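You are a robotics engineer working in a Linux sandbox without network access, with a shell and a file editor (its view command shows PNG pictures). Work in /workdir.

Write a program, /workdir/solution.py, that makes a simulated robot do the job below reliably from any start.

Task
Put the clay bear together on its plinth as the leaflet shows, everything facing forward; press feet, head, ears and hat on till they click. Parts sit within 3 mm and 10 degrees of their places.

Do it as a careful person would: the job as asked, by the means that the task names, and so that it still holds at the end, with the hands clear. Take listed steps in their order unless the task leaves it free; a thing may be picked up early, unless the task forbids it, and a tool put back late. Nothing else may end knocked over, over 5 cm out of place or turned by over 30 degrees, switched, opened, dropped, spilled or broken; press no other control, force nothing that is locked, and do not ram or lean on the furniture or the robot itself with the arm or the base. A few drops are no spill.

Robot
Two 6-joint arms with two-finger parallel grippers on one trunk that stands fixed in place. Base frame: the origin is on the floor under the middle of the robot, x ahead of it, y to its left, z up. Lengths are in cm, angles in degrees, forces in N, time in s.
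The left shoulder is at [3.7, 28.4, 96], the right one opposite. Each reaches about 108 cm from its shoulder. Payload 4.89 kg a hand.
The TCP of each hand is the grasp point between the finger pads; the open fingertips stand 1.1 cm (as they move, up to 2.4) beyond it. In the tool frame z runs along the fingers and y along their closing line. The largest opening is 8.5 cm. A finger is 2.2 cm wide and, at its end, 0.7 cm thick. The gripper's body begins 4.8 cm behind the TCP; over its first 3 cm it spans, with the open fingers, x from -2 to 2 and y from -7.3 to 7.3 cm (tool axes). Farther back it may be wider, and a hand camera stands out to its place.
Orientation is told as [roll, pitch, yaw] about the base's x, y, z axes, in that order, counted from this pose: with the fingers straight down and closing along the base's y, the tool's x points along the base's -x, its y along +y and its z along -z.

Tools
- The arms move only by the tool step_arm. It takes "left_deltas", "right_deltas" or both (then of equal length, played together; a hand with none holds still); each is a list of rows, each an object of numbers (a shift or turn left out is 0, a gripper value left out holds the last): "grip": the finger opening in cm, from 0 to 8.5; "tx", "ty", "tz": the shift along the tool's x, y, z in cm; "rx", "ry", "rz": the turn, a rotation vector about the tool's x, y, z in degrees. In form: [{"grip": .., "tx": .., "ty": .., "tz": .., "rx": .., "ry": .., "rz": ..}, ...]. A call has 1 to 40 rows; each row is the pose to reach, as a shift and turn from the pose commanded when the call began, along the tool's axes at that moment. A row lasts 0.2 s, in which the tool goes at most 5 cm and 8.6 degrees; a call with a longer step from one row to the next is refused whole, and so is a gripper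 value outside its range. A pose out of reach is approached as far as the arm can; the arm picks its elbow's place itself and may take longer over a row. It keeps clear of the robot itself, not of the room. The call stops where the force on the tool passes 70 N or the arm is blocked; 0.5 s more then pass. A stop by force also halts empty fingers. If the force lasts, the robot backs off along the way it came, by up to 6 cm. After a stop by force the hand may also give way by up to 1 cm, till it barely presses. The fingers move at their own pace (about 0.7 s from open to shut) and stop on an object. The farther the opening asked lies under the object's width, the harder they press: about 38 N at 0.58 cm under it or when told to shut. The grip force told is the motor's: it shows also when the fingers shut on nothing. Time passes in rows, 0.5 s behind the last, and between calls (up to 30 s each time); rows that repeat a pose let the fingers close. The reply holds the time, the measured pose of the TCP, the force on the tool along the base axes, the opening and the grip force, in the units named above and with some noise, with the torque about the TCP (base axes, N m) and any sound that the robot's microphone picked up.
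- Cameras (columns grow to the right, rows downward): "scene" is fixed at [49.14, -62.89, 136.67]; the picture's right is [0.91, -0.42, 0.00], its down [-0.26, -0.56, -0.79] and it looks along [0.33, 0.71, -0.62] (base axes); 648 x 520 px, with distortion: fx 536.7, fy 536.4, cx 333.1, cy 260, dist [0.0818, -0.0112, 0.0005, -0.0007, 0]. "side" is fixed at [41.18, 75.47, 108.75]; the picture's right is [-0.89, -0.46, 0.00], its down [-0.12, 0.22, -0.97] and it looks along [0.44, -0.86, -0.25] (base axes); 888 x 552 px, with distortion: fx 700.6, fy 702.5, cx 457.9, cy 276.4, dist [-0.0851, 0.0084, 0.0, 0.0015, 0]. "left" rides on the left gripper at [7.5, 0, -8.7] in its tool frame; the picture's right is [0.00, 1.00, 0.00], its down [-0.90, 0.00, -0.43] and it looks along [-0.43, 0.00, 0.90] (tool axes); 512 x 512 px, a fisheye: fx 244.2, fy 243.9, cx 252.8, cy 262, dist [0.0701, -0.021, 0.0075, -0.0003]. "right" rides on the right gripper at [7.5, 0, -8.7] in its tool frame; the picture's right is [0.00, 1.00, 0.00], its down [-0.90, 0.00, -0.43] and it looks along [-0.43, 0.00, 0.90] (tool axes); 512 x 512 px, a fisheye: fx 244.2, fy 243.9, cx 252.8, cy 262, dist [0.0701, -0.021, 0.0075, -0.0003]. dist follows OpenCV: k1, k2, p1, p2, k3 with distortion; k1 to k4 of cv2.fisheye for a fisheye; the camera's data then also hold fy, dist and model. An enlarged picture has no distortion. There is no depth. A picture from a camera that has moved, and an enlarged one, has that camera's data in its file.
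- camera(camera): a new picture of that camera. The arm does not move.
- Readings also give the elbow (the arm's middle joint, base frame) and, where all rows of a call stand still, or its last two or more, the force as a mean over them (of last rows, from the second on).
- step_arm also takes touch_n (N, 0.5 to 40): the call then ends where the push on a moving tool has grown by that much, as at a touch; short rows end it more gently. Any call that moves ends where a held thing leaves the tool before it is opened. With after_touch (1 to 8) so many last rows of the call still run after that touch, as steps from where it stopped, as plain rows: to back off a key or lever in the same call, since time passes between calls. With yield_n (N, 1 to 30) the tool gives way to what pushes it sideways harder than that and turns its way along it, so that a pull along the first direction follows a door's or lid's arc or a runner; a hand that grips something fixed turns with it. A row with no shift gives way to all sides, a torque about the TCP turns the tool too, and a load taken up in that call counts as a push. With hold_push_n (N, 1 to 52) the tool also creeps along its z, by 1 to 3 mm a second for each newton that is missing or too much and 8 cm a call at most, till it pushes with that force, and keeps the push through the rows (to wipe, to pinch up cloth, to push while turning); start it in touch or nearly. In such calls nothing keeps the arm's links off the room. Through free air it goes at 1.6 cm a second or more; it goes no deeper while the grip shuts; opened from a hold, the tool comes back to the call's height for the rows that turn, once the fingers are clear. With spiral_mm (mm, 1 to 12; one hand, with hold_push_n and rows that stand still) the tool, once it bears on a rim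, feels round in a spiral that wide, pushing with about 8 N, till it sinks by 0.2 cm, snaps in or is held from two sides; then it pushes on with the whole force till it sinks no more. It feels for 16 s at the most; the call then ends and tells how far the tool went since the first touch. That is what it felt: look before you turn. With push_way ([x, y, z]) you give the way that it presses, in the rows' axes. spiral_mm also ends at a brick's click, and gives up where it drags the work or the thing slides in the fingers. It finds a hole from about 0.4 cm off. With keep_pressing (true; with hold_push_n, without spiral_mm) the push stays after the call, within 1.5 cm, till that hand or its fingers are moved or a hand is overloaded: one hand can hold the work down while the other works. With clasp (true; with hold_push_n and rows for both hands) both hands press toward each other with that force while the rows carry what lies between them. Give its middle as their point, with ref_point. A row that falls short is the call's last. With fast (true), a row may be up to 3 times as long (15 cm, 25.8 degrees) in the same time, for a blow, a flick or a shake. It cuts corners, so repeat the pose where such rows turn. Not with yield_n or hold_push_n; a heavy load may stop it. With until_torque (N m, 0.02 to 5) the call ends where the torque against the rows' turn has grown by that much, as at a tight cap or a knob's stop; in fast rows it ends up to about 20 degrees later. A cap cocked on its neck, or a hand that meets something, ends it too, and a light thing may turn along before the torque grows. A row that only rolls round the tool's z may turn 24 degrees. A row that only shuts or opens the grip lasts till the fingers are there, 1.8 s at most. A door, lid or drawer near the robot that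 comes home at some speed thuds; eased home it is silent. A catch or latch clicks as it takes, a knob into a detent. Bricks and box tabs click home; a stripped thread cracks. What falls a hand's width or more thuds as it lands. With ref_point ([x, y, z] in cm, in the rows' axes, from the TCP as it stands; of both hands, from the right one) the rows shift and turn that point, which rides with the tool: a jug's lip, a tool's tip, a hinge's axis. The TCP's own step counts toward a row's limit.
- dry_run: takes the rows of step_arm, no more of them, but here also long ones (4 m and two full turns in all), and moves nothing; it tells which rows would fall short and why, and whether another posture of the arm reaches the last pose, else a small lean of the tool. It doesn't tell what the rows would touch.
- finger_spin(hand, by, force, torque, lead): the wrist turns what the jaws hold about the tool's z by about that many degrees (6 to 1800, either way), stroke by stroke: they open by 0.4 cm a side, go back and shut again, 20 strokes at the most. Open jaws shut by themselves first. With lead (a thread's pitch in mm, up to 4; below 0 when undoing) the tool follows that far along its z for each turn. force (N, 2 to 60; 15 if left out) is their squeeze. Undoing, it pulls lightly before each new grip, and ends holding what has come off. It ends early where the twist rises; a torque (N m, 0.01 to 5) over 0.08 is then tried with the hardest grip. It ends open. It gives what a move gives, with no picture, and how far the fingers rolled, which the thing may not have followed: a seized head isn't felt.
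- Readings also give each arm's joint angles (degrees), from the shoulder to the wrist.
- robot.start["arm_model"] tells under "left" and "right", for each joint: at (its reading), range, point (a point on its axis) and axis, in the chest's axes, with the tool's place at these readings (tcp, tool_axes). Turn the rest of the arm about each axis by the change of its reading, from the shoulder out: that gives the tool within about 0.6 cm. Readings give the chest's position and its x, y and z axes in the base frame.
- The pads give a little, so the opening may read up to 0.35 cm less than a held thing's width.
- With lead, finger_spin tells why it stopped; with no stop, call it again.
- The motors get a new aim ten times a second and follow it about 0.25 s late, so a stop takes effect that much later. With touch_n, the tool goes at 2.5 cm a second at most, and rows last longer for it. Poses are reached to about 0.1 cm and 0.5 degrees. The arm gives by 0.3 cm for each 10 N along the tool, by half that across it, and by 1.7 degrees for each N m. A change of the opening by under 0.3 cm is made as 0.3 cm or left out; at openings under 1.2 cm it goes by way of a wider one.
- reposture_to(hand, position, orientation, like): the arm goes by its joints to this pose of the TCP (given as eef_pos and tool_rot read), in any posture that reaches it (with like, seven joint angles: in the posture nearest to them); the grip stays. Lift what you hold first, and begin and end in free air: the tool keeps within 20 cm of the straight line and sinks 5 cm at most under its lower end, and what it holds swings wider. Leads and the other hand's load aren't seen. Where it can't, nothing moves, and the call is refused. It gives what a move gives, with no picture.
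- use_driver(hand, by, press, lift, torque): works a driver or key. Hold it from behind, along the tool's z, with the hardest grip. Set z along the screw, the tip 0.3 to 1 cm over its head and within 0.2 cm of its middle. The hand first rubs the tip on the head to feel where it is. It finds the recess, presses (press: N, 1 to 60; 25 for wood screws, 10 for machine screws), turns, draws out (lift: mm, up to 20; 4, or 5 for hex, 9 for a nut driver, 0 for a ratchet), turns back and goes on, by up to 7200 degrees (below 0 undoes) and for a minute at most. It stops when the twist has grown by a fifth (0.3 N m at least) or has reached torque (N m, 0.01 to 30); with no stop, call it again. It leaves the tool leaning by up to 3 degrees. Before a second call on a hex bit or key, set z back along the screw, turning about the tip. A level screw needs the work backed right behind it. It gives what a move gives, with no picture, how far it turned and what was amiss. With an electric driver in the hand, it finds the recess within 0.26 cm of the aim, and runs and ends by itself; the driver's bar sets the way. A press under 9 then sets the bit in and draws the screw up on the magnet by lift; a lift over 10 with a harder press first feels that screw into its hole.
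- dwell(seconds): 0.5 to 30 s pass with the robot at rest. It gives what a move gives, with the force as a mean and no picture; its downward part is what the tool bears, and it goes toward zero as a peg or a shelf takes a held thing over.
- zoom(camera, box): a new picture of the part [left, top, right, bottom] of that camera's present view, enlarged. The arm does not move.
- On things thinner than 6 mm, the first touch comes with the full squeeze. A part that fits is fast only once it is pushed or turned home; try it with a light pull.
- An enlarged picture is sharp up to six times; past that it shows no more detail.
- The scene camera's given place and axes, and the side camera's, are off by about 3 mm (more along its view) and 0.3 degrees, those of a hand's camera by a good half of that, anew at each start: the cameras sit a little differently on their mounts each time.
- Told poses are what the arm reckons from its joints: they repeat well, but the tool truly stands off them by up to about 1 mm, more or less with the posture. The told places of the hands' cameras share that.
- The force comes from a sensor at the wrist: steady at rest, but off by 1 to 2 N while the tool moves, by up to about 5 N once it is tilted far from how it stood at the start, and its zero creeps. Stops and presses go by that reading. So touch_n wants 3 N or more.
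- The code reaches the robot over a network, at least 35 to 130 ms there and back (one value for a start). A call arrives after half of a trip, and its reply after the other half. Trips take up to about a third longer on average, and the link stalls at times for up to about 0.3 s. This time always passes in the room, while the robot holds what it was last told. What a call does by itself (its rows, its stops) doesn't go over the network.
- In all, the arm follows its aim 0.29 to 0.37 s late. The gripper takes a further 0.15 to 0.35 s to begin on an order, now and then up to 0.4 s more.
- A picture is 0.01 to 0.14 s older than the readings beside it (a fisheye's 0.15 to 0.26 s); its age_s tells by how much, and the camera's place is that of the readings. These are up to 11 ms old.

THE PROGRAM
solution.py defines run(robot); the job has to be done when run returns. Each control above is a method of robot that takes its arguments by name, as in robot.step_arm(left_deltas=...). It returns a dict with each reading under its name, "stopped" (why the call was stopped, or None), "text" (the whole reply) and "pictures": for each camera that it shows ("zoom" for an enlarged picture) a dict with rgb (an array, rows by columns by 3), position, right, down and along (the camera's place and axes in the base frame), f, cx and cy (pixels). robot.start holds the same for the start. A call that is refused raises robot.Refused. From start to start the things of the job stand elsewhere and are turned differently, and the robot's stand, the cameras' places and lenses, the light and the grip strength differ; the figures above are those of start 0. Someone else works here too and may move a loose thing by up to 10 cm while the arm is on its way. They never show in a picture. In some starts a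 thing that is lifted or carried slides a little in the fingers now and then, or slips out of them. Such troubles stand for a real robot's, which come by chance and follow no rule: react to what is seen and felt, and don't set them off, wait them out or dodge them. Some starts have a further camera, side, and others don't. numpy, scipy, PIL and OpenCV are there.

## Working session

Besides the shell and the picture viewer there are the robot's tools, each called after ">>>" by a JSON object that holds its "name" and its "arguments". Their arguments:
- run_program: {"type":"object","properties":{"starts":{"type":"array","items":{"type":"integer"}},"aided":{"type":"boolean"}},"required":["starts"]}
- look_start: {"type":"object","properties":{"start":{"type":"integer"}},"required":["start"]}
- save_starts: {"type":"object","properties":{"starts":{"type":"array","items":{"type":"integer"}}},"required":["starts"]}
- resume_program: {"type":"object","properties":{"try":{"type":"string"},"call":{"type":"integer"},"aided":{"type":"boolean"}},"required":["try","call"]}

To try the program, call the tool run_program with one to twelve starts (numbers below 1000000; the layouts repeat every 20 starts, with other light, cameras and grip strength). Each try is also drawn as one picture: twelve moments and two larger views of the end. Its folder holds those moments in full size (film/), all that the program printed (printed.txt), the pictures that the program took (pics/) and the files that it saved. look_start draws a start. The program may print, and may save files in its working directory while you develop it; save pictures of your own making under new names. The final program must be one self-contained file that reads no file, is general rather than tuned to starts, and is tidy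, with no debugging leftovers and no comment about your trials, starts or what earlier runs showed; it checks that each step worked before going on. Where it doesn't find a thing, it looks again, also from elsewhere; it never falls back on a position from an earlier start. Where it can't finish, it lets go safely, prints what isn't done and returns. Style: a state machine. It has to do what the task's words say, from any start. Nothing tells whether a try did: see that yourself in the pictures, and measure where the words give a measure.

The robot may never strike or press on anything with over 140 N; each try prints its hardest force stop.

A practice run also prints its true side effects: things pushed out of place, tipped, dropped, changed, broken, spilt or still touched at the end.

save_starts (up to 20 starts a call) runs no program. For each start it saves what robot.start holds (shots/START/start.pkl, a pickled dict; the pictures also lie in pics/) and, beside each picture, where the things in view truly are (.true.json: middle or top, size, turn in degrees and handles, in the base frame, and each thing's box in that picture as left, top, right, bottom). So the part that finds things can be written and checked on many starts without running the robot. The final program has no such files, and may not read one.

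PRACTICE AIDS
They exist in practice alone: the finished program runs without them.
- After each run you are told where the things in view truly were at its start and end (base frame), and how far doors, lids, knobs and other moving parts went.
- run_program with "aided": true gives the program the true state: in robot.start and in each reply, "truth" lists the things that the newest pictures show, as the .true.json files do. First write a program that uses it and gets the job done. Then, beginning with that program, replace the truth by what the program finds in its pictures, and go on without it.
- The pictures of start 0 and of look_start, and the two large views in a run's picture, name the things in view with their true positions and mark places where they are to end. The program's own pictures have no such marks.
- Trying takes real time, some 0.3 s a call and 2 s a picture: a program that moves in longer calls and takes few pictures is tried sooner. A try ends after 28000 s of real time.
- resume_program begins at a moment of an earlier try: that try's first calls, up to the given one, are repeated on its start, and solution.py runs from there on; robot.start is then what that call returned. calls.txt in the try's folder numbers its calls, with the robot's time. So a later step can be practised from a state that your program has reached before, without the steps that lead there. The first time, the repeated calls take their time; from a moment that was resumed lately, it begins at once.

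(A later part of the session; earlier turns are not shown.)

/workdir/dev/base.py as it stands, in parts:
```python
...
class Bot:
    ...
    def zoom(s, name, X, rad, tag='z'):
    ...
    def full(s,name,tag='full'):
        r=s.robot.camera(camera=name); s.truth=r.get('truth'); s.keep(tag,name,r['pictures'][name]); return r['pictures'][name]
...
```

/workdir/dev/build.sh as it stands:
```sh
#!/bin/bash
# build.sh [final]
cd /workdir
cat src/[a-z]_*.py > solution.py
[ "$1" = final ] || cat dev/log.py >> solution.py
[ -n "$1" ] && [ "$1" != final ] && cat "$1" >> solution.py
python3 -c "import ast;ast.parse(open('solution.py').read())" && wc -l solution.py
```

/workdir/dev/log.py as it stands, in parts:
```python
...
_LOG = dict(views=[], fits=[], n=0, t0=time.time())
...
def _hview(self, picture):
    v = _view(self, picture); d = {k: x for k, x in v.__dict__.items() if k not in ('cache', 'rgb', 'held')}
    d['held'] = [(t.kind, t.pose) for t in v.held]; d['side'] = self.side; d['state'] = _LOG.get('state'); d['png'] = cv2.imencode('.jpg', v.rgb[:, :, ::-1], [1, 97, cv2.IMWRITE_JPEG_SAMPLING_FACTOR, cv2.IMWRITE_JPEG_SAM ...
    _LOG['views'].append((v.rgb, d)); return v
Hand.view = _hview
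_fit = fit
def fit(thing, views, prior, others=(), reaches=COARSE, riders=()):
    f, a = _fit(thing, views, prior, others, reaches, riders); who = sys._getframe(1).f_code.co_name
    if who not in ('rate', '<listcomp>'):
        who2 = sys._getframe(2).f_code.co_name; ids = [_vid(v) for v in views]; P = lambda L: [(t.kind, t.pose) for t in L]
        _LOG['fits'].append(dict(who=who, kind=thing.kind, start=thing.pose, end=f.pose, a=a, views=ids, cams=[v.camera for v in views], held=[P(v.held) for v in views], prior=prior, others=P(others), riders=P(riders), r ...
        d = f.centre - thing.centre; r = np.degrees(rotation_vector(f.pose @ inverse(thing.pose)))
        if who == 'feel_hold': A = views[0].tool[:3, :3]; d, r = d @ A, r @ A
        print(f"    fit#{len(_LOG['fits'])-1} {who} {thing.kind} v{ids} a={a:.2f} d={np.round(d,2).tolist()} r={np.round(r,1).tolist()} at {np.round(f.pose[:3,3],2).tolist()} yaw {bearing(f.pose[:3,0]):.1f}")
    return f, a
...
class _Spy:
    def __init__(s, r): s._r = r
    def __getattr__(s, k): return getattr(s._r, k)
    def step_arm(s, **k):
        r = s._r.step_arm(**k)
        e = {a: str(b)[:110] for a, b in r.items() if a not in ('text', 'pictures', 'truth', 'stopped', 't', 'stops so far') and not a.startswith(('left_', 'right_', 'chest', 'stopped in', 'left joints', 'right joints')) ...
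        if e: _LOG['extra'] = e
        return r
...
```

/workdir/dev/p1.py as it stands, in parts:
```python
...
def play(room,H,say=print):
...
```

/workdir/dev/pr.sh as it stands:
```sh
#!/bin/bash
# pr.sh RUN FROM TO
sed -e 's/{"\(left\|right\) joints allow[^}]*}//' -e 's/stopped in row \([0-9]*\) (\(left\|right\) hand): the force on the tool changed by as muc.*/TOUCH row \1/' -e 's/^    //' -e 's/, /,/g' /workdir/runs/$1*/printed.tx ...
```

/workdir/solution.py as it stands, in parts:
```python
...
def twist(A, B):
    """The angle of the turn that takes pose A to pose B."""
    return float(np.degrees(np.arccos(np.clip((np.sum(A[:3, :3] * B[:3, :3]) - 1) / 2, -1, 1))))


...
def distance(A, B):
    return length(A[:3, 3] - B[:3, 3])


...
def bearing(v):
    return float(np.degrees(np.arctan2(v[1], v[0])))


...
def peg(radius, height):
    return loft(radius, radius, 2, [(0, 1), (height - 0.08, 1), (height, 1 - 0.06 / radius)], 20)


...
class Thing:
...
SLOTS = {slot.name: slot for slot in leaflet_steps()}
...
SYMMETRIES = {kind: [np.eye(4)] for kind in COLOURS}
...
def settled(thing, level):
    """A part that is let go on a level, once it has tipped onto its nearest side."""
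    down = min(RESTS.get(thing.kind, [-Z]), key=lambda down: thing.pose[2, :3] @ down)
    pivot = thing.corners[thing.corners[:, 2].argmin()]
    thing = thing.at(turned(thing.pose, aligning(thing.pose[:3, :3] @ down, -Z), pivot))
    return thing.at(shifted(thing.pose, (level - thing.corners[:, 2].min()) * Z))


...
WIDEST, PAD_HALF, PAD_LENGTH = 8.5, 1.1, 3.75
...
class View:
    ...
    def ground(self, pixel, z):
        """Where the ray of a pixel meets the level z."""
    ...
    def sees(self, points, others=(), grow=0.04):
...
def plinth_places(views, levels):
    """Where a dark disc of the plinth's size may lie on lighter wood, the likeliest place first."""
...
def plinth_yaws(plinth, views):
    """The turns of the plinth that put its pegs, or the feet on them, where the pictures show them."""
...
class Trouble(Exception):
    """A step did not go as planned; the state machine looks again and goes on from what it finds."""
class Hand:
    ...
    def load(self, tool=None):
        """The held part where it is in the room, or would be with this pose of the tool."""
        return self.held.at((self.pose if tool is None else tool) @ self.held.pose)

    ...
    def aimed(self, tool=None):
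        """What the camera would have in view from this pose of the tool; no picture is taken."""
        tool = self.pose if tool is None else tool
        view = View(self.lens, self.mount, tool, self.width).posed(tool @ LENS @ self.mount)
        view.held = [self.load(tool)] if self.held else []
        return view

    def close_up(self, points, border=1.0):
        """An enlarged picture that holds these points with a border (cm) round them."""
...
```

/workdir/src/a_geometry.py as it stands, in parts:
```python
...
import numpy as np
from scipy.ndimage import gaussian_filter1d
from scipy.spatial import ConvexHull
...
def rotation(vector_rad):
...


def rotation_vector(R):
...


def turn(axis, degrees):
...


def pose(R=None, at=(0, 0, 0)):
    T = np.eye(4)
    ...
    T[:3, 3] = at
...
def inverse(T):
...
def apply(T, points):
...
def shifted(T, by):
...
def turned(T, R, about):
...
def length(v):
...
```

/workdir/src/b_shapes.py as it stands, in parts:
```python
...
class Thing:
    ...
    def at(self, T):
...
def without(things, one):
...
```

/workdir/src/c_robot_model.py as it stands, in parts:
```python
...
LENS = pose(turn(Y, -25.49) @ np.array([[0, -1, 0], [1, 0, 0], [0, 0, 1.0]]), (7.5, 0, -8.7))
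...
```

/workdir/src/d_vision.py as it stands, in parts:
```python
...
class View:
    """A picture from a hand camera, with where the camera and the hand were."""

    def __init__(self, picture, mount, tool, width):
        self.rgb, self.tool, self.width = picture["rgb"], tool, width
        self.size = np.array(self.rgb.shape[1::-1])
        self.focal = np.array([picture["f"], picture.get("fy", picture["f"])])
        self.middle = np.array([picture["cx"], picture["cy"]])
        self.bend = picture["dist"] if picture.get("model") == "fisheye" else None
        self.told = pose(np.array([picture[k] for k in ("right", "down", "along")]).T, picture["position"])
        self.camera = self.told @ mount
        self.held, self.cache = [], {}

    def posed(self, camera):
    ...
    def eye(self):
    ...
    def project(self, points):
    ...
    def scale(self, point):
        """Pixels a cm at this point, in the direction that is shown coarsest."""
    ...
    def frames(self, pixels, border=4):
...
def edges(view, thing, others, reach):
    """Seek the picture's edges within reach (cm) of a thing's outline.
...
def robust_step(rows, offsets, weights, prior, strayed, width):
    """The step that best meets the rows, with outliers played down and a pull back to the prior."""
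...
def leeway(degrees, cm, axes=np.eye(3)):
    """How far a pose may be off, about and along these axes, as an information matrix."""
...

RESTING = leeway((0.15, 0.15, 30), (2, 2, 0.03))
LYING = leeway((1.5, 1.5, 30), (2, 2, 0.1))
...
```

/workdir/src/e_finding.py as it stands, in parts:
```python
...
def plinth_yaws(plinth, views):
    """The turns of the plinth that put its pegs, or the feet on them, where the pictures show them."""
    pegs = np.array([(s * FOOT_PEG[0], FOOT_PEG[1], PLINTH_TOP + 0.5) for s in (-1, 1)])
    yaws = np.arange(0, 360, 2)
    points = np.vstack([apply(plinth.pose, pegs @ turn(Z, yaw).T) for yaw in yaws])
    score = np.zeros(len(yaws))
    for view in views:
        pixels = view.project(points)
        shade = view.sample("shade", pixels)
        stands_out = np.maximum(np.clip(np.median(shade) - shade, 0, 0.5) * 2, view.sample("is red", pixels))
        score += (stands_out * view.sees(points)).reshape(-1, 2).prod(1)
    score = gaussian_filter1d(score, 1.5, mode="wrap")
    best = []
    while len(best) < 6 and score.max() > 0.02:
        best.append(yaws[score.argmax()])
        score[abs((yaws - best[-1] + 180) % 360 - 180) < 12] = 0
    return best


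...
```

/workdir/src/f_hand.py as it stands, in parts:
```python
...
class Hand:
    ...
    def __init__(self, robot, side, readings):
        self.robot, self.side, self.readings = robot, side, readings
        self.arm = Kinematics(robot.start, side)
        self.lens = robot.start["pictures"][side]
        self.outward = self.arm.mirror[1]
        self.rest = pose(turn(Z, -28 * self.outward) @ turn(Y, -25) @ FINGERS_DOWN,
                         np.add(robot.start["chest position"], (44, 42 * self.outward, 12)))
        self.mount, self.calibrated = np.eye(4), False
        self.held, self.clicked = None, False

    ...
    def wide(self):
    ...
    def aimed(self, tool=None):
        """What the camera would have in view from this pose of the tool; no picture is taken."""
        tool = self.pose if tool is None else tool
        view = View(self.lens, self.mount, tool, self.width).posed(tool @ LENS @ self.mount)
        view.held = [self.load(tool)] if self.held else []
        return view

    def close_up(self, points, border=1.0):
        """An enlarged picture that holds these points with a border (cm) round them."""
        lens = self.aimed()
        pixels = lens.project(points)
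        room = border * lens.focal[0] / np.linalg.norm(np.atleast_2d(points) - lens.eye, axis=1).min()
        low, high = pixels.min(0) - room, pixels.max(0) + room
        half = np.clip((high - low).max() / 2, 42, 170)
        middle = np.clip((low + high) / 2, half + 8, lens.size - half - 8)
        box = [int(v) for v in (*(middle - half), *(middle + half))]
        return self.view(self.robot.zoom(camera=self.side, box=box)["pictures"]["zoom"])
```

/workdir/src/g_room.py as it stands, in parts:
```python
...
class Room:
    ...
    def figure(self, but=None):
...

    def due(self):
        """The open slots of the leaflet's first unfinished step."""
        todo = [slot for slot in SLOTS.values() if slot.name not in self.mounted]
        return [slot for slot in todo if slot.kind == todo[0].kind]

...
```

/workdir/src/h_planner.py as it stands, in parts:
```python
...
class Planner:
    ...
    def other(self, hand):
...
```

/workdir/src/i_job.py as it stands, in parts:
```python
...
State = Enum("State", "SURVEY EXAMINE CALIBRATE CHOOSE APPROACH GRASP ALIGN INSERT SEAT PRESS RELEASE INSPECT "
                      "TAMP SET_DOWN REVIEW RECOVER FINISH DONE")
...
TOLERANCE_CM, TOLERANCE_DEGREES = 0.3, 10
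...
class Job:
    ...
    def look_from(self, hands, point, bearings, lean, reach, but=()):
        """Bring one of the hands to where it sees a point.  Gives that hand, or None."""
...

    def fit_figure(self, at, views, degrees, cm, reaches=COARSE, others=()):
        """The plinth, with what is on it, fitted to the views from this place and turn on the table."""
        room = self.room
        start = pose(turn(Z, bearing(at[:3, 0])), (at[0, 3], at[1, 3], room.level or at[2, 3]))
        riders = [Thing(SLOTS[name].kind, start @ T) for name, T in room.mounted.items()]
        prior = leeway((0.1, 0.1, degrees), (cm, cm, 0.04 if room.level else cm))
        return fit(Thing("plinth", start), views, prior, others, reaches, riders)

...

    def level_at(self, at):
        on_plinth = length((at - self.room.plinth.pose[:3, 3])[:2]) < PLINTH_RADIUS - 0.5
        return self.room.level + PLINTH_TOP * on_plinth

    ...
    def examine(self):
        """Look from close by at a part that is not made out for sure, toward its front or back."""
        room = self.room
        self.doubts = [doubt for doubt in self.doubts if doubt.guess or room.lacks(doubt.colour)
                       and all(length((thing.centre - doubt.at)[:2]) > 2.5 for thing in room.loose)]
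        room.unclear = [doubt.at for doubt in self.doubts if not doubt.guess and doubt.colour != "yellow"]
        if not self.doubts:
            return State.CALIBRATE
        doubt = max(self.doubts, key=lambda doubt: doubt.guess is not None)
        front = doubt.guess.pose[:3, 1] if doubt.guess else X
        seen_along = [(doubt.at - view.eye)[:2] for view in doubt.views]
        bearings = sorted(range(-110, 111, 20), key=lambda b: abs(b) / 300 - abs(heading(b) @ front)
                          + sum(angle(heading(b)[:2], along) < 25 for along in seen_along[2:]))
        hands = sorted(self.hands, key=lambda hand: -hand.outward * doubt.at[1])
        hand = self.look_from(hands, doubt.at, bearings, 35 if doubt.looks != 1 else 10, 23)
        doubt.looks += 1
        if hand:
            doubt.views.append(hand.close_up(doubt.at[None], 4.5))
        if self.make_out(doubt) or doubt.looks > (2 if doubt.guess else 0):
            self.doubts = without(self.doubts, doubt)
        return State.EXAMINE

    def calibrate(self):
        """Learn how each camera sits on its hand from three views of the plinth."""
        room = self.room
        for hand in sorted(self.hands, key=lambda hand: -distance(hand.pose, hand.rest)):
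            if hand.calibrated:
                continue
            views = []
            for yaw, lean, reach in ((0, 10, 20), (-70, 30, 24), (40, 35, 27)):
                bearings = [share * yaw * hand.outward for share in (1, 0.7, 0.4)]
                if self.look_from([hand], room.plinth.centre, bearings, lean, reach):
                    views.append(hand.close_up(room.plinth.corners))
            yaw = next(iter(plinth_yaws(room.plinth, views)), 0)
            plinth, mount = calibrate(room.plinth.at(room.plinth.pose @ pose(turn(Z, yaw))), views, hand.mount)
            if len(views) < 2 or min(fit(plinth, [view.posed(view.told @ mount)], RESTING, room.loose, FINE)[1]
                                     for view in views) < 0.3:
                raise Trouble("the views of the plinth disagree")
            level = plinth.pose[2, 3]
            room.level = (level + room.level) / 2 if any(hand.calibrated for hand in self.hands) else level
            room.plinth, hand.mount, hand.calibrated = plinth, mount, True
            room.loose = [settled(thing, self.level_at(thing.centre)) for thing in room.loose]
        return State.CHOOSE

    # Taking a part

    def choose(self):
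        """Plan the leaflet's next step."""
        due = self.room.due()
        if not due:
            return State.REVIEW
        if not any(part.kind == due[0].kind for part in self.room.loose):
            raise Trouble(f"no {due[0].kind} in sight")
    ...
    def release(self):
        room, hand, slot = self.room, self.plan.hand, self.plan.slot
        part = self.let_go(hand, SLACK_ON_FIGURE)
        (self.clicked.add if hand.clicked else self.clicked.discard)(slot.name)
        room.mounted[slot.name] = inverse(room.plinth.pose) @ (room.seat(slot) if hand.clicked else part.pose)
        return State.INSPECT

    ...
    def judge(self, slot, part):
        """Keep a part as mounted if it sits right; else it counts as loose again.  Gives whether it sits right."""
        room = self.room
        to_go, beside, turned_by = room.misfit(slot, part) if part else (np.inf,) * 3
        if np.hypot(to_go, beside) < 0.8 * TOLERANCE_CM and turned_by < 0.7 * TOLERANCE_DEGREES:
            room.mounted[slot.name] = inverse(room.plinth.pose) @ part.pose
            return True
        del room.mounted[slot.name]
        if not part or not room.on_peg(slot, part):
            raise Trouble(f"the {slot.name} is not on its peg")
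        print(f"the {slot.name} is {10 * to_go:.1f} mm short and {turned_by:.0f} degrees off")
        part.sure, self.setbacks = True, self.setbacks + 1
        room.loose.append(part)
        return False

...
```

```bash
cd /workdir && python3 - <<'EOF'
import re
p='src/a_geometry.py'; s=open(p).read()
s=s.replace("from scipy.ndimage import","from scipy.linalg import block_diag\nfrom scipy.ndimage import")
open(p,'w').write(s)

p='src/d_vision.py'; s=open(p).read()
i=s.index('RESTING = leeway(')
s=s[:i]+'''RESTING = leeway((0.05, 0.05, 30), (2, 2, 0.01))
LYING = leeway((1.5, 1.5, 30), (2, 2, 0.1))
ASKEW = leeway((10, 10, 30), (2, 2, 0.2))
COARSE, FINE = (0.6, 0.35, 0.2, 0.12, 0.08, 0.08), (0.2, 0.12, 0.08, 0.08)


def edge_weights(view, thing, reach, found, looked):
    """An outline counts as a few independent points, however finely it is sampled."""
    spread = max(0.02, reach / 8, 0.5 / view.scale(thing.centre))
    return np.full(found, min(1, 20 / max(looked, 1)) / spread ** 2)


def fit(thing, views, prior, others=(), reaches=COARSE, riders=()):
    """Fit a thing's outline to the views, along with those of the riders that are fixed to it.

    The last view's camera is trusted; the others may stand off by their play.  Each picture may show
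    outlines a hair too wide.  Gives the thing as fitted and the share of the outlines that agrees.
    """
    start, agreement = thing, 0.0
    tolerance = max(0.04, 1.7 / min(view.scale(thing.centre) for view in views))
    plays = [view.play for view in views[:-1]] + [1e-3]
    prior = block_diag(prior, *(np.diag(np.array([play, play, play, 0.02]) ** -2) for play in plays))
    errors = np.zeros((len(views), 4))
    for reach in reaches:
        group = [thing] + [rider.at(thing.pose @ inverse(start.pose) @ rider.pose) for rider in riders]
        rows, offsets, weights, looked = [], [], [], 0
        for (i, view), member in itertools.product(enumerate(views), group):
            view = view.posed(shifted(view.camera, errors[i, :3]))
            points, offset, ways, count = edges(view, member, [*others, *without(group, member)], reach)
            rows.append(np.zeros((len(points), len(prior))))
            rows[-1][:, :6] = np.c_[np.cross(points - thing.centre, ways), ways]
            rows[-1][:, 6 + 4 * i:10 + 4 * i] = np.c_[-ways, np.ones(len(points))]
            offsets.append(offset - errors[i, 3])
            weights.append(edge_weights(view, member, reach, len(points), count))
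            looked += count
        rows, offsets = np.vstack(rows), np.concatenate(offsets)
        if len(offsets) < 12:
            return start, 0.0
        strayed = np.r_[rotation_vector(thing.pose @ inverse(start.pose)), thing.centre - start.centre, errors.ravel()]
        step = robust_step(rows, offsets, np.concatenate(weights), prior, strayed, max(0.7 * tolerance, reach / 3.5))
        thing = thing.at(shifted(turned(thing.pose, rotation(step[:3]), thing.centre), step[3:6]))
        errors += step[6:].reshape(-1, 4)
        agreement = np.sum(abs(offsets - rows @ step) < tolerance) / looked
    return thing, float(agreement)


def calibrate(things, albums):
    """Fit the things on the table, its level and each camera's error on its mount to all its views at once.

    Gives the things as fitted and, for each album, the mount.
    """
    views = [(k, view) for k, album in enumerate(albums) for view in album]
    blocks = [leeway(0.22, (0.15, 0.15, 0.22))] * len(albums) + [leeway(10, 1)[2:5, 2:5]] * len(things) \\
        + [np.eye(3) / 0.03 ** 2] * len(views) + [np.eye(1)]
    prior = block_diag(*blocks)
    columns = np.split(np.arange(len(prior)), np.cumsum([len(b) for b in blocks])[:-1])
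    of_mount, of_thing, of_view = columns[:len(albums)], columns[len(albums):], columns[-1 - len(views):]
    state = np.zeros(len(prior))

    def unpacked():
        return ([t.at(shifted(turned(t.pose, rotation(state[c[0]] * Z), t.centre), state[[c[1], c[2], -1]]))
                 for t, c in zip(things, of_thing)], [pose(rotation(state[c[:3]]), state[c[3:]]) for c in of_mount])

    for reach in (0.9, 0.7, 0.5, 0.3, 0.2, 0.12, 0.08, 0.08):
        fitted, mounts = unpacked()
        rows, offsets, weights = [], [], []
        for ((k, view), own), (thing, its) in itertools.product(zip(views, of_view), zip(fitted, of_thing)):
            view = view.posed(shifted(view.told @ mounts[k], state[own]))
            if view.frames(view.project(thing.centre))[0]:
                near = [other for other in without(fitted, thing) if length(other.centre - thing.centre) < 15]
                points, offset, ways, count = edges(view, thing, near, reach)
                row, axes = np.zeros((len(points), len(prior))), view.camera[:3, :3]
                row[:, of_mount[k]] = -np.c_[np.cross(points - view.eye, ways) @ axes, ways @ axes]
                row[:, np.r_[its, -1]] = np.c_[np.cross(points - thing.centre, ways)[:, 2], ways]
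                row[:, own] = -ways
                rows.append(row)
                offsets.append(offset)
                weights.append(edge_weights(view, thing, reach, len(points), count))
        state += robust_step(np.vstack(rows), np.concatenate(offsets), np.concatenate(weights), prior, state,
                             max(0.03, reach / 3))
    return unpacked()


'''
s=s.replace('''    def __init__(self, picture, mount, tool, width):
        self.rgb, self.tool, self.width = picture["rgb"], tool, width
''','''    def __init__(self, picture, mount, tool, width):
        """The mount is the camera's error on the hand, or None as long as that is not known."""
        self.rgb, self.tool, self.width = picture["rgb"], tool, width
''').replace('''        self.camera = self.told @ mount
''','''        self.camera, self.play = (self.told, 0.4) if mount is None else (self.told @ mount, 0.05)
''')
open(p,'w').write(s)

p='src/e_finding.py'; s=open(p).read()
s=s.replace('''    yaws = np.arange(0, 360, 2)
    points = np.vstack([apply(plinth.pose, pegs @ turn(Z, yaw).T) for yaw in yaws])
    score = np.zeros(len(yaws))
    for view in views:
        pixels = view.project(points)
''','''    yaws = np.arange(0, 360, 2)
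    score = np.zeros(len(yaws))
    for view in views:
        middle = fit(plinth, [view], RESTING, reaches=(1, 0.6, 0.3, 0.2))[0].pose[:3, 3]
        points = middle + np.vstack([pegs @ turn(Z, yaw).T for yaw in yaws])
        pixels = view.project(points)
''')
open(p,'w').write(s)

p='src/f_hand.py'; s=open(p).read()
s=s.replace('''        self.mount, self.calibrated = np.eye(4), False
''','''        self.mount, self.album = None, []  # the album keeps the close views till the mount is learnt from them
''')
s=s.replace('''        view = View(self.lens, self.mount, tool, self.width).posed(tool @ LENS @ self.mount)
''','''        view = View(self.lens, self.mount, tool, self.width).posed(tool @ LENS)
''')
s=s.replace('''        return self.view(self.robot.zoom(camera=self.side, box=box)["pictures"]["zoom"])
''','''        view = self.view(self.robot.zoom(camera=self.side, box=box)["pictures"]["zoom"])
        if self.mount is None:
            self.album.append(view)
        return view
''')
open(p,'w').write(s)
EOF
grep -n "calibrated" src/*.py dev/log.py
```

```text
src/i_job.py:214:            if hand.calibrated:
src/i_job.py:227:            room.level = (level + room.level) / 2 if any(hand.calibrated for hand in self.hands) else level
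src/i_job.py:228:            room.plinth, hand.mount, hand.calibrated = plinth, mount, True
```

```bash
cd /workdir && python3 - <<'EOF'
p='src/i_job.py'; s=open(p).read()
def rep(a,b):
    global s
    assert s.count(a)==1,(a,s.count(a)); s=s.replace(a,b)
def between(a,b,new):
    global s
    i=s.index(a); j=s.index(b,i); s=s[:i]+new+s[j:]
between('    def fit_figure(','    def level_at(','''    def fit_figure(self, at, views, degrees, cm, others=()):
        """The plinth, with what is on it, fitted to the views from this place and turn on the table."""
        room = self.room
        start = pose(turn(Z, bearing(at[:3, 0])), (at[0, 3], at[1, 3], room.level or at[2, 3]))
        riders = [Thing(SLOTS[name].kind, start @ T) for name, T in room.mounted.items()]
        prior = leeway((0.05, 0.05, degrees), (cm, cm, 0.01 if room.level else cm))
        return fit(Thing("plinth", start), views, prior, others, COARSE, riders)

    def find_figure(self, wides):
        """Find the plinth in the hands' present views, whether it has been moved or not."""
        room, found = self.room, []
        levels = [room.level] if room.level else self.robot.start["chest position"][2] + np.arange(-40, -4, 2)
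        for place in plinth_places(wides, levels):
            plinth, _ = fit(Thing("plinth", pose(None, place)), wides,
                            leeway(0.1, (2, 2, 0.05 if room.level else 2)), reaches=(1.5, 1, 0.5, 0.3))
            views = [hand.close_up(plinth.corners) for hand in self.hands
                     if hand.aimed().sees(apply(plinth.pose, plinth.shape.sparse)).mean() > 0.4]
            yaws = ([bearing(room.plinth.pose[:3, 0])] if room.plinth else []) + plinth_yaws(plinth, views)
            for rank, yaw in enumerate(yaws if views else []):
                fitted, agreement = self.fit_figure(pose(turn(Z, yaw), plinth.pose[:3, 3]), views, 5, 0.5)
                found.append((agreement - 0.02 * rank, fitted))
            if max((score for score, _ in found), default=0) > 0.35:
                room.plinth = max(found, key=lambda pair: pair[0])[1]
                room.level = room.level or room.plinth.pose[2, 3]
                room.ground.append(room.plinth.pose[:3, 3])
                return
        raise Trouble("the plinth is not in sight")

    def track(self, views, name, degrees):
        """Bring the figure's pose, and that of one part of it, up to date.  Gives whether it is still there."""
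        room = self.room
        plinth, agreement = self.fit_figure(room.plinth.pose, views, degrees, 0.3, room.loose)
        if agreement < 0.25 or distance(plinth.pose, room.plinth.pose) > 1:
            return False
        room.plinth = plinth
        if name != "plinth":
            part, agreement = fit(room.part(name), views, leeway((0.3, 0.3, 2), 0.03), room.figure(but=name), FINE)
            if agreement > 0.25:
                room.mounted[name] = inverse(plinth.pose) @ part.pose
        return True

    def feel_hold(self, hand, view):
        """See how the part sits in the fingers, as it may have slid.  Gives how far that was."""
        expected, view.held = hand.load(), []
        axes, others = hand.pose[:3, :3], self.room.near(expected.centre)
        seen, agreement = fit(expected, [view], leeway(1, (0.05, 0.1, 0.05), axes), others, FINE)
        if agreement < 0.55:
            prior, options = leeway((1, 8, 1), (0.2, 0.1, 0.2), axes), [(seen, agreement + 0.1)]
            for x, z, swing in itertools.product((0, -0.6, 0.6), (0, -0.6, 0.6), (0, -25, 25)):
                if options[-1][1] < 0.6:
                    guess = turned(shifted(expected.pose, axes @ (x, 0, z)), turn(axes[:, 1], swing), expected.centre)
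                    options.append(fit(expected.at(guess), [view], prior, others, COARSE[1:]))
            seen, agreement = max(options, key=lambda pair: pair[1])
        if agreement < 0.3:
            raise Trouble(f"the {expected.kind} is not to be made out in the fingers")
        hand.held = seen.at(inverse(hand.pose) @ seen.pose)
        view.held = [seen]
        return length(seen.centre - expected.centre) + twist(seen.pose, expected.pose) / 20

''')
rep('''                        WIDEST)
        wides =''','''                        WIDEST)
            hand.album = []
        wides =''')
rep('''            return State.CALIBRATE
''','''            return State.CALIBRATE if self.hands[0].mount is None else State.CHOOSE
''')
between('    def calibrate(self):','    # Taking a part','''    def calibrate(self):
        """Learn how each camera sits on its hand, from the views so far and three more of the plinth."""
        room, last = self.room, []
        for hand in sorted(self.hands, key=lambda hand: -distance(hand.pose, hand.rest)):
            for yaw, lean, reach in ((40, 35, 27), (-70, 30, 24), (0, 10, 20)):
                bearings = [share * yaw * hand.outward for share in (1, 0.7, 0.4)]
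                if self.look_from([hand], room.plinth.centre, bearings, lean, reach):
                    last.append((hand, hand.close_up(room.plinth.corners)))
        things = [settled(thing, self.level_at(thing.centre)) for thing in room.loose]
        (plinth, *loose), mounts = calibrate([settled(room.plinth, room.level, "plinth")] + things,
                                             [hand.album for hand in self.hands])
        mount_of = dict(zip(self.hands, mounts))
        if len(last) < 3 or min(fit(plinth, [view.posed(view.told @ mount_of[hand])], RESTING, loose, FINE)[1]
                                for hand, view in last) < 0.35:
            raise Trouble("the views of the plinth disagree")
        room.plinth, room.loose, room.level = plinth, loose, plinth.pose[2, 3]
        for hand in self.hands:
            hand.mount, hand.album = mount_of[hand], []
        return State.CHOOSE

''')
rep('settled(room.plinth, room.level, "plinth")','settled(room.plinth, room.level)')
rep('''        if np.hypot(to_go, beside) < 0.8 * TOLERANCE_CM and turned_by < 0.7 * TOLERANCE_DEGREES:
            room.mounted[slot.name] = inverse(room.plinth.pose) @ part.pose
''','''        if np.hypot(to_go, beside) < 0.8 * TOLERANCE_CM and turned_by < 0.7 * TOLERANCE_DEGREES:
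            room.note(slot, part, seated=True)
''')
rep('''        room.mounted[slot.name] = inverse(room.plinth.pose) @ (room.seat(slot) if hand.clicked else part.pose)
''','''        room.note(slot, part, seated=hand.clicked)
''')
open(p,'w').write(s)

p='src/g_room.py'; s=open(p).read()
rep('''    def due(self):''','''    def note(self, slot, part, seated):
        """Keep a part as mounted.  One that is seated can only be turned about its peg."""
        T = part.pose
        if seated:
            seat, way = self.seat(slot), self.way(slot)
            spin = min((rotation_vector(T @ S @ inverse(seat)) for S in SYMMETRIES[slot.kind]), key=length) @ way
            T = turned(seat, rotation(spin * way), apply(seat, slot.mouth))
        self.mounted[slot.name] = inverse(self.plinth.pose) @ T

    def due(self):''')
open(p,'w').write(s)

p='dev/log.py'; s=open(p).read()
rep("d['side'] = self.side;","d['side'] = self.side; d['truth'] = _LOG.get('truth');")
rep('''at {np.round(f.pose[:3,3],2).tolist()} yaw {bearing(f.pose[:3,0]):.1f}")''','''at {np.round(f.centre,2).tolist()} yaw {bearing(f.pose[:3,0]):.1f} {_err(f)}")''')
rep('''_fit = fit
''','''_fit = fit
def _err(f):
    T = [t for t in _LOG.get('truth') or [] if t['name'].split()[-1] == f.kind]
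    if not T: return ''
    t = min(T, key=lambda t: length(f.centre - t['centre'])); return f"ERR {np.round(f.centre - t['centre'], 2).tolist()} y{t['yaw']:.0f}t{t['tilt']}"
''')
rep('''    def step_arm(s, **k):''','''    def zoom(s, **k):
        r = s._r.zoom(**k); t = r.get('truth'); _LOG['truth'] = t.get('things') if isinstance(t, dict) else t; return r
    def step_arm(s, **k):''')
rep("not a.startswith(('left_', 'right_', 'chest', 'stopped in', 'left joints', 'right joints'))","not a.startswith(('left_', 'right_', 'chest', 'stopped in', 'left joints', 'right joints')) and 'joints allow' not in a")
open(p,'w').write(s)
EOF
dev/build.sh; grep -n "'truth'\|\"truth\"" -r runs/00[2-7]*/solution.py | head -3
```

```text
2153 solution.py
runs/004_start0/solution.py:66:        s.dt=time.time()-t; s.truth=r.get('truth')
runs/004_start0/solution.py:69:        r=s.robot.camera(camera=name); s.truth=r.get('truth'); s.keep(tag,name,r['pictures'][name]); return r['pictures'][name]
runs/004_start0/solution.py:73:    print(robot.start['truth'])
```

>>> {"name": "run_program", "arguments": {"starts": [1], "aided": true}}

```text
start 1: the program ran to its end; ended at 1015 s after 547 calls; force stops 0; side effects: none; picture: runs/009_start1/film.png
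truly, at the start (base frame, cm): bear body middle [57.1, 15.8, 76.3], turned -59.0 degrees; bear arm middle [66.5, 25.9, 75.5], turned -74.0 degrees; bear arm middle [79.3, 4.1, 75.5], turned -55.0 degrees; bow collar middle [49.2, -1.3, 74.0], turned 64.0 degrees; bear foot middle [53.0, -18.7, 74.5], turned -121.0 degrees; bear foot middle [47.0, 7.3, 74.5], turned -110.0 degrees; bear head middle [73.8, -29.0, 76.1], turned -147.0 degrees; bear ear middle [67.8, 7.2, 74.2], turned -69.0 degrees; bear ear middle [65.1, -20.1, 74.2], turned 52.0 degrees; party hat middle [51.4, -9.3, 74.2], turned 150.0 degrees; heart blank middle [54.7, -47.0, 73.9], turned -90.0 degrees; anvil pad middle [66.3, -51.0, 74.1], turned -90.0 degrees; bear blank middle [54.9, -55.0, 73.9], turned -90.0 degrees; star blank middle [55.0, -63.0, 73.9], turned -90.0 degrees; round plinth middle [66.8, -4.0, 78.7], turned -90.0 degrees; die plate middle [77.8, -62.5, 74.2], turned -90.0 degrees
truly, at the end (base frame, cm): bear body middle [67.3, -4.0, 78.1], turned -90.0 degrees; bear arm middle [67.3, -0.5, 78.5], turned 90.0 degrees; bear arm middle [67.3, -7.5, 78.5], turned 90.0 degrees; bow collar middle [66.9, -4.0, 81.3], turned -90.0 degrees; bear foot middle [63.0, -6.2, 76.3], turned -91.0 degrees; bear foot middle [63.0, -1.8, 76.3], turned -90.0 degrees; bear head middle [67.3, -4.0, 85.0], turned -90.0 degrees; bear ear middle [67.8, 7.2, 74.2], turned -69.0 degrees; bear ear middle [65.1, -20.1, 74.2], turned 52.0 degrees; party hat middle [51.4, -9.3, 74.2], turned 150.0 degrees; heart blank middle [54.7, -47.0, 73.9], turned -90.0 degrees; bear blank middle [54.9, -55.0, 73.9], turned -90.0 degrees; star blank middle [55.0, -63.0, 73.9], turned -90.0 degrees; anvil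 pad middle [66.3, -51.0, 74.1], turned -90.0 degrees
truly, parts that move: door lever turns from 0 (shut) to 40 (open) degrees: -0 at the start, -0 to -0 on the way, -0 at the end
r=[-0.0, -0.0, 2.0] at [67.01, -4.14, 78.67] yaw -110.0 
    fit#434 fit_figure plinth v[226, 227] a=0.17 d=[0.08, 0.11, -0.0] r=[-0.0, -0.0, -3.1] at [67.0, -4.15, 78.67] yaw -29.1 
    fit#435 fit_figure plinth v[226, 227] a=0.16 d=[0.07, 0.11, -0.01] r=[-0.0, -0.0, 2.7] at [67.0, -4.15, 78.66] yaw -11.3 
    fit#436 find_leaflets leaflet v[224, 225] a=0.77 d=[0.63, -0.25, 0.04] r=[-0.0, 0.0, -0.5] at [93.46, 5.73, 86.79] yaw -86.5 
    fit#437 find_leaflets leaflet v[224, 225] a=0.76 d=[0.45, 0.14, 0.05] r=[-0.0, 0.0, 0.0] at [93.3, -75.36, 86.79] yaw -90.0 
    identify red [75.0, -21.3, 74.5] v[228] -> None
    identify yellow [98.0, 32.1, 74.5] v[229] -> None
    identify yellow [100.2, 28.4, 74.5] v[230] -> None
    identify yellow [98.7, 35.3, 74.5] v[231] -> None
    identify red [75.2, 9.5, 74.5] v[232, 233] -> None
    identify yellow [51.6, -10.6, 74.5] v[] -> None
[examine] real 996s
    l 10 rows  t=978.7 p=[43.95, 41.98, 108.01] F=[0.1, -0.4, -1.4] w=8.51 sq=0.0  
    r 12 rows  t=981.9 p=[68.72, -20.23, 86.5] F=[-0.9, -1.5, 0.8] w=8.51 sq=0.1  
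    identify red [75.0, -21.3, 74.5] v[228, 234] -> None
[examine] real 1002s
    r 20 rows  t=986.7 p=[44.02, -41.98, 107.96] F=[-1.0, -1.2, -0.2] w=8.51 sq=0.0  
    l 23 rows  t=992.0 p=[87.84, 33.85, 89.84] F=[-1.0, -1.1, -1.1] w=8.51 sq=0.1  
    identify yellow [98.0, 32.1, 74.5] v[229, 235] -> None
[examine] real 1013s
    l 4 rows  t=993.6 p=[86.32, 30.89, 92.89] F=[-0.9, -0.4, -1.3] w=8.51 sq=0.0  
    identify yellow [100.2, 28.4, 74.5] v[230, 236] -> None
[examine] real 1015s
    l 5 rows  t=995.3 p=[88.48, 37.18, 89.6] F=[-0.8, -1.1, -1.2] w=8.51 sq=0.1  
    identify yellow [98.7, 35.3, 74.5] v[231, 237] -> None
[examine] real 1018s
    l 14 rows  t=998.9 p=[68.78, 10.65, 86.39] F=[-0.5, -0.8, -1.3] w=8.51 sq=0.1  
    identify red [75.2, 9.5, 74.5] v[232, 233, 238] -> None
[examine] real 1023s
    l 24 rows  t=1004.6 p=[43.93, 41.8, 108.13] F=[0.3, -0.6, -1.3] w=8.51 sq=0.0  
    r 19 rows  t=1009.0 p=[45.3, -9.4, 86.61] F=[-1.4, -1.6, 0.3] w=8.51 sq=0.2  
    identify yellow [51.6, -10.6, 74.5] v[239] -> ('hat', True, [51.5, -9.4, 74.3], [-0.0, 1.0, 0.2], 7)
[examine] real 1031s
[choose] real 1031s
choose: no head in sight
[finish] real 1031s
Not done: head, left ear, right ear, hat
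    r 19 rows  t=1013.6 p=[43.99, -41.96, 107.99] F=[-1.1, -1.2, -0.4] w=8.51 sq=0.1  
    l 3 rows  t=1014.9 p=[44.0, 42.03, 108.06] F=[0.0, -0.4, -1.5] w=8.51 sq=0.1  
END troubles 17 mounted 6 real 1036
```

```bash
cd /workdir && grep -n "PLAN\|^[a-z]*: \|is on\|END\|level\|mm short" runs/009_start1/printed.txt | cut -c1-170
```

```text
80:  level 73.52 ['[-0.09, -0.02, 0.11] r[0.3, 0.1, 0.2]', '[0.26, 0.02, -0.25] r[-0.1, 0.3, 0.1]']
82:  PLAN left foot right from [53.1, -18.8, 74.5] cost 0.3 w 2.6 lean 0/0 tip [0.0, 0.0, 0.15]
115:the left foot is on
117:  PLAN restage foot left from [46.5, 7.4, 74.5] cost 5.5 w 3.2 lean 52/38 tip [0.48, 0.0, 0.98]
123:approach: the foot is no longer as it lay
150:  PLAN right foot left from [47.1, 7.2, 74.5] cost 0.4 w 2.6 lean 1/0 tip [0.0, 0.0, 0.19]
210:the right foot is on
212:  PLAN body left from [57.3, 15.8, 76.3] cost 0.1 w 4.8 lean 0/0 tip [0.0, 0.0, 2.3]
270:the body is on
272:  PLAN right arm left from [66.6, 25.9, 75.5] cost 0.1 w 2.25 lean 0/0 tip [-0.3, 0.0, 1.0]
310:the right arm is on
312:  PLAN left arm left from [79.4, 4.0, 75.5] cost 0.2 w 2.25 lean 0/0 tip [0.3, 0.0, 1.0]
348:the left arm is on
350:  PLAN collar left from [49.3, -1.3, 74.0] cost 0.6 w 4.2 lean 0/0 tip [0.0, -0.0, 0.16]
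409:the collar is on
411:  PLAN head right from [74.0, -29.1, 76.2] cost 0.1 w 4.6 lean 0/0 tip [0.0, 0.0, 1.4]
452:the head is 11.5 mm short and 1 degrees off
454:  PLAN head right from [67.3, -4.2, 85.6] cost -10.0 w 4.6 lean 1/0 tip [0.0, 0.0, 1.4]
474:the head is 7.5 mm short and 1 degrees off
476:  PLAN head right from [67.3, -4.1, 85.2] cost -9.9 w 4.6 lean 7/8 tip [0.2, 0.0, 1.42]
496:the head is 6.7 mm short and 1 degrees off
498:  PLAN head right from [67.3, -4.1, 85.1] cost -9.9 w 4.6 lean 15/15 tip [-0.38, 0.0, 1.47]
519:the head is 6.1 mm short and 2 degrees off
521:  PLAN head right from [67.2, -4.2, 85.1] cost -9.8 w 4.6 lean 14/15 tip [0.38, 0.0, 1.47]
541:the head is 6.3 mm short and 1 degrees off
543:  PLAN head right from [67.2, -4.2, 85.1] cost -9.7 w 4.6 lean 15/15 tip [-0.38, 0.0, 1.47]
564:the head is 6.6 mm short and 1 degrees off
566:  PLAN head right from [67.4, -4.2, 85.1] cost -9.8 w 4.6 lean 0/0 tip [-0.0, 0.0, 1.4]
587:the head is 6.6 mm short and 1 degrees off
589:  PLAN head right from [67.3, -4.2, 85.1] cost -9.7 w 4.6 lean 22/22 tip [0.55, 0.0, 1.56]
609:the head is 6.8 mm short and 1 degrees off
611:  PLAN head right from [67.3, -4.2, 85.1] cost -9.8 w 4.6 lean 15/15 tip [-0.38, 0.0, 1.47]
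631:the head is 6.7 mm short and 1 degrees off
633:  PLAN head right from [67.3, -4.2, 85.1] cost -9.7 w 4.6 lean 14/15 tip [0.38, 0.0, 1.47]
653:the head is 6.5 mm short and 1 degrees off
655:  PLAN head right from [67.3, -4.2, 85.1] cost -9.7 w 4.6 lean 8/7 tip [-0.2, 0.0, 1.42]
676:the head is 6.3 mm short and 1 degrees off
678:  PLAN head right from [67.3, -4.1, 85.1] cost -9.9 w 4.6 lean 15/15 tip [-0.38, 0.0, 1.47]
698:the head is 6.5 mm short and 0 degrees off
700:  PLAN head right from [67.3, -4.2, 85.1] cost -9.7 w 4.6 lean 30/30 tip [-0.7, 0.0, 1.68]
721:the head is 6.1 mm short and 1 degrees off
723:  PLAN head right from [67.3, -4.2, 85.1] cost -9.7 w 4.6 lean 7/8 tip [0.2, 0.0, 1.42]
744:the head is 6.2 mm short and 0 degrees off
746:  PLAN head right from [67.3, -4.1, 85.1] cost -9.8 w 4.6 lean 8/7 tip [-0.2, 0.0, 1.42]
766:the head is 6.7 mm short and 0 degrees off
768:  PLAN head right from [67.4, -4.1, 85.1] cost -9.8 w 4.6 lean 23/22 tip [0.55, 0.0, 1.56]
789:the head is 6.3 mm short and 1 degrees off
791:  PLAN head right from [67.3, -4.2, 85.1] cost -9.7 w 4.6 lean 15/15 tip [0.38, 0.0, 1.47]
812:the head is 6.6 mm short and 0 degrees off
814:  PLAN head left from [67.3, -4.1, 85.1] cost -9.3 w 4.6 lean 15/15 tip [0.38, 0.0, 1.47]
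835:the head is 4.9 mm short and 4 degrees off
837:  PLAN head left from [67.3, -3.9, 84.9] cost -9.5 w 4.6 lean 19/15 tip [0.38, 0.0, 1.47]
859:the head is 7.9 mm short and 4 degrees off
861:  PLAN head left from [67.6, -4.1, 85.3] cost -9.6 w 4.6 lean 7/7 tip [-0.2, 0.0, 1.42]
882:inspect: the head is not on its peg
899:survey: the plinth is not in sight
914:survey: the plinth is not in sight
929:survey: the plinth is not in sight
944:survey: the plinth is not in sight
990:choose: no head in sight
1005:survey: the plinth is not in sight
1020:survey: the plinth is not in sight
1035:survey: the plinth is not in sight
1069:choose: no head in sight
1106:choose: no head in sight
1121:survey: the plinth is not in sight
1136:survey: the plinth is not in sight
1151:survey: the plinth is not in sight
1166:survey: the plinth is not in sight
1212:choose: no head in sight
1217:END troubles 17 mounted 6 real 1036
```

```bash
cd /workdir && dev/pr.sh 009 410 474
```

```text
[choose] real 330s
  PLAN head right from [74.0,-29.1,76.2] cost 0.1 w 4.6 lean 0/0 tip [0.0,0.0,1.4]
[approach] real 330s
l 28 rows  t=369.6 p=[45.09,41.74,108.35] F=[-0.3,-0.3,-1.3] w=8.51 sq=0.0  
l 3 rows  t=370.9 p=[43.97,41.94,108.02] F=[0.0,-0.1,-0.5] w=8.51 sq=0.1  
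r 25 rows  t=376.6 p=[70.38,-34.14,90.76] F=[-0.8,0.2,0.2] w=5.63 sq=0.1  
r 7 rows  t=378.6 p=[73.96,-29.14,83.06] F=[-0.3,-0.1,-0.1] w=5.63 sq=0.1  
fit#175 approach head v[76] a=0.52 d=[-0.05,-0.06,0.0] r=[-0.0,0.0,-0.1] at [73.9,-29.16,76.17] yaw -147.2 ERR [0.1,-0.16,0.07] y-147t0
[grasp] real 340s
r 15 rows {'touch_n': 4} t=383.0 p=[73.91,-29.25,77.12] F=[-0.5,0.2,0.7] w=5.63 sq=0.1  
r 1 rows  t=385.1 p=[73.89,-29.24,77.14] F=[-0.3,0.4,0.5] w=4.6 sq=36.8  
fit#176 grasp head v[77] a=0.33 d=[0.15,-0.19,0.0] r=[-0.0,0.0,0.0] at [74.05,-29.35,76.17] yaw -147.2 ERR [0.05,-0.15,0.07] y-147t0
r 6 rows  t=387.1 p=[73.85,-29.22,80.11] F=[-0.2,0.2,-1.7] w=4.6 sq=37.4  
[align] real 347s
r 15 rows  t=390.9 p=[67.37,-9.95,89.52] F=[0.4,-0.3,-1.5] w=4.6 sq=37.7  
fit#177 feel_hold head v[78] a=0.60 d=[-0.06,-0.08,-0.03] r=[-0.2,0.1,-0.1] at [67.46,-9.93,88.57] yaw -89.7 ERR [0.06,-0.03,0.07] y-90t1
fit#178 fit_figure plinth v[78] a=0.45 d=[-0.07,-0.26,0.0] r=[-0.0,0.0,0.1] at [66.95,-4.08,78.67] yaw -89.6 ERR [0.15,-0.08,-0.03] y-90t0
r 9 rows  t=393.6 p=[67.27,-4.02,87.84] F=[-0.3,0.3,-0.8] w=4.6 sq=36.4  
fit#179 feel_hold head v[79] a=0.66 d=[-0.03,-0.06,-0.02] r=[0.2,-0.2,-0.0] at [67.31,-4.04,86.92] yaw -89.7 ERR [0.01,-0.14,0.12] y-90t0
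fit#180 fit_figure plinth v[78,79] a=0.46 d=[-0.07,-0.03,-0.0] r=[-0.0,-0.0,-0.0] at [66.88,-4.11,78.67] yaw -89.6 ERR [0.08,-0.11,-0.03] y-90t0
[insert] real 357s
r 3 rows  t=395.3 p=[67.19,-4.1,87.7] F=[0.0,0.1,-1.4] w=4.6 sq=37.4  
r 12 rows {'touch_n': 7} t=397.2 p=[67.26,-4.14,87.31] F=[-0.6,0.0,-1.5] w=4.6 sq=36.5 TOUCH row 7
  depth 0.08 to_go 1.92 beside 0.05 turned 0.3
r 4 rows  t=398.7 p=[67.27,-3.83,87.65] F=[-0.3,-0.1,-1.4] w=4.6 sq=36.8  
r 12 rows {'touch_n': 7} t=400.6 p=[67.26,-4.02,87.34] F=[0.1,-0.4,0.2] w=4.6 sq=36.9 TOUCH row 7
  depth 0.05 to_go 1.95 beside 0.10 turned 0.4
r 4 rows  t=402.1 p=[67.21,-4.24,87.68] F=[0.0,0.2,-1.2] w=4.6 sq=37.2  
r 12 rows {'touch_n': 7} t=405.0 p=[67.21,-4.15,86.79] F=[0.5,2.0,0.7] w=4.6 sq=36.9 TOUCH row 11
  depth 0.60 to_go 1.40 beside 0.04 turned 0.7
[seat] real 370s
  depth 0.60 to_go 1.40 beside 0.04 turned 0.7
r 15 rows {'touch_n': 7} t=406.3 p=[67.24,-4.12,86.53] F=[0.7,0.9,-4.7] w=4.6 sq=36.8 TOUCH row 4
  depth 0.86 to_go 1.14 beside 0.01 turned 0.5
[release] real 372s
r 1 rows  t=407.6 p=[67.25,-4.25,86.68] F=[-0.2,0.0,-0.5] w=5.13 sq=0.0  
r 14 rows {'touch_n': 8} t=411.1 p=[67.26,-4.24,92.66] F=[-0.2,0.3,-0.9] w=5.13 sq=0.1  
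[inspect] real 376s
fit#181 fit_figure plinth v[80] a=0.56 d=[0.07,-0.06,-0.0] r=[-0.0,-0.0,-0.6] at [66.95,-4.18,78.67] yaw -90.2 ERR [0.15,-0.18,-0.03] y-90t0
fit#182 <genexpr> head v[80] a=0.77 d=[-0.02,0.0,0.01] r=[0.4,0.1,0.6] at [67.33,-4.2,85.61] yaw -89.2 ERR [0.03,-0.1,0.11] y-89t1
fit#183 <genexpr> head v[80] a=0.00 d=[0.0,0.0,0.0] r=[0.0,0.0,0.0] at [67.34,-4.18,84.46] yaw -90.2 ERR [0.04,-0.08,-1.04] y-89t1
  judge head [1.15,0.02,1.23]
the head is 11.5 mm short and 1 degrees off
[choose] real 377s
  PLAN head right from [67.3,-4.2,85.6] cost -10.0 w 4.6 lean 1/0 tip [0.0,0.0,1.4]
[approach] real 377s
r 3 rows  t=413.0 p=[67.27,-4.26,92.55] F=[-0.5,0.5,-0.2] w=5.13 sq=0.0  
fit#184 approach head v[81] a=0.73 d=[-0.01,0.03,0.01] r=[-0.0,0.0,-0.1] at [67.32,-4.17,85.62] yaw -89.3 ERR [0.02,-0.07,0.12] y-89t1
[grasp] real 380s
r 15 rows {'touch_n': 4} t=417.4 p=[67.32,-4.24,86.54] F=[0.0,-0.1,1.1] w=5.13 sq=0.0  
r 1 rows  t=419.5 p=[67.3,-4.24,86.55] F=[0.4,0.2,0.5] w=4.65 sq=37.6  
fit#185 grasp head v[82] a=0.35 d=[0.07,0.06,-0.0] r=[0.0,0.0,0.3] at [67.39,-4.11,85.62] yaw -89.0 ERR [0.09,-0.01,0.12] y-89t2
[seat] real 385s
  depth 0.84 to_go 1.16 beside 0.11 turned 1.4
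r 14 rows {'touch_n': 7} t=421.4 p=[67.3,-4.21,86.12] F=[-0.2,0.6,0.5] w=4.65 sq=37.6 TOUCH row 6
  depth 1.27 to_go 0.73 beside 0.13 turned 1.4
[release] real 388s
r 1 rows  t=422.5 p=[67.3,-4.21,86.13] F=[-0.4,0.4,0.5] w=5.13 sq=0.0  
r 14 rows {'touch_n': 8} t=426.0 p=[67.32,-4.26,92.13] F=[-0.2,0.1,-0.5] w=5.13 sq=0.1  
[inspect] real 391s
fit#186 fit_figure plinth v[83] a=0.41 d=[-0.02,-0.01,-0.0] r=[-0.0,-0.0,-0.1] at [66.93,-4.19,78.67] yaw -90.3 ERR [0.13,-0.19,-0.03] y-90t0
fit#187 <genexpr> head v[83] a=0.64 d=[-0.04,-0.03,0.02] r=[-0.5,0.1,0.0] at [67.33,-4.12,85.21] yaw -89.1 ERR [0.03,-0.12,0.11] y-89t0
fit#188 <genexpr> head v[83] a=0.11 d=[-0.0,-0.02,0.09] r=[2.9,0.2,1.0] at [67.32,-4.2,84.55] yaw -89.3 ERR [0.02,-0.2,-0.55] y-89t0
  judge head [0.75,0.08,1.24]
the head is 7.5 mm short and 1 degrees off
```

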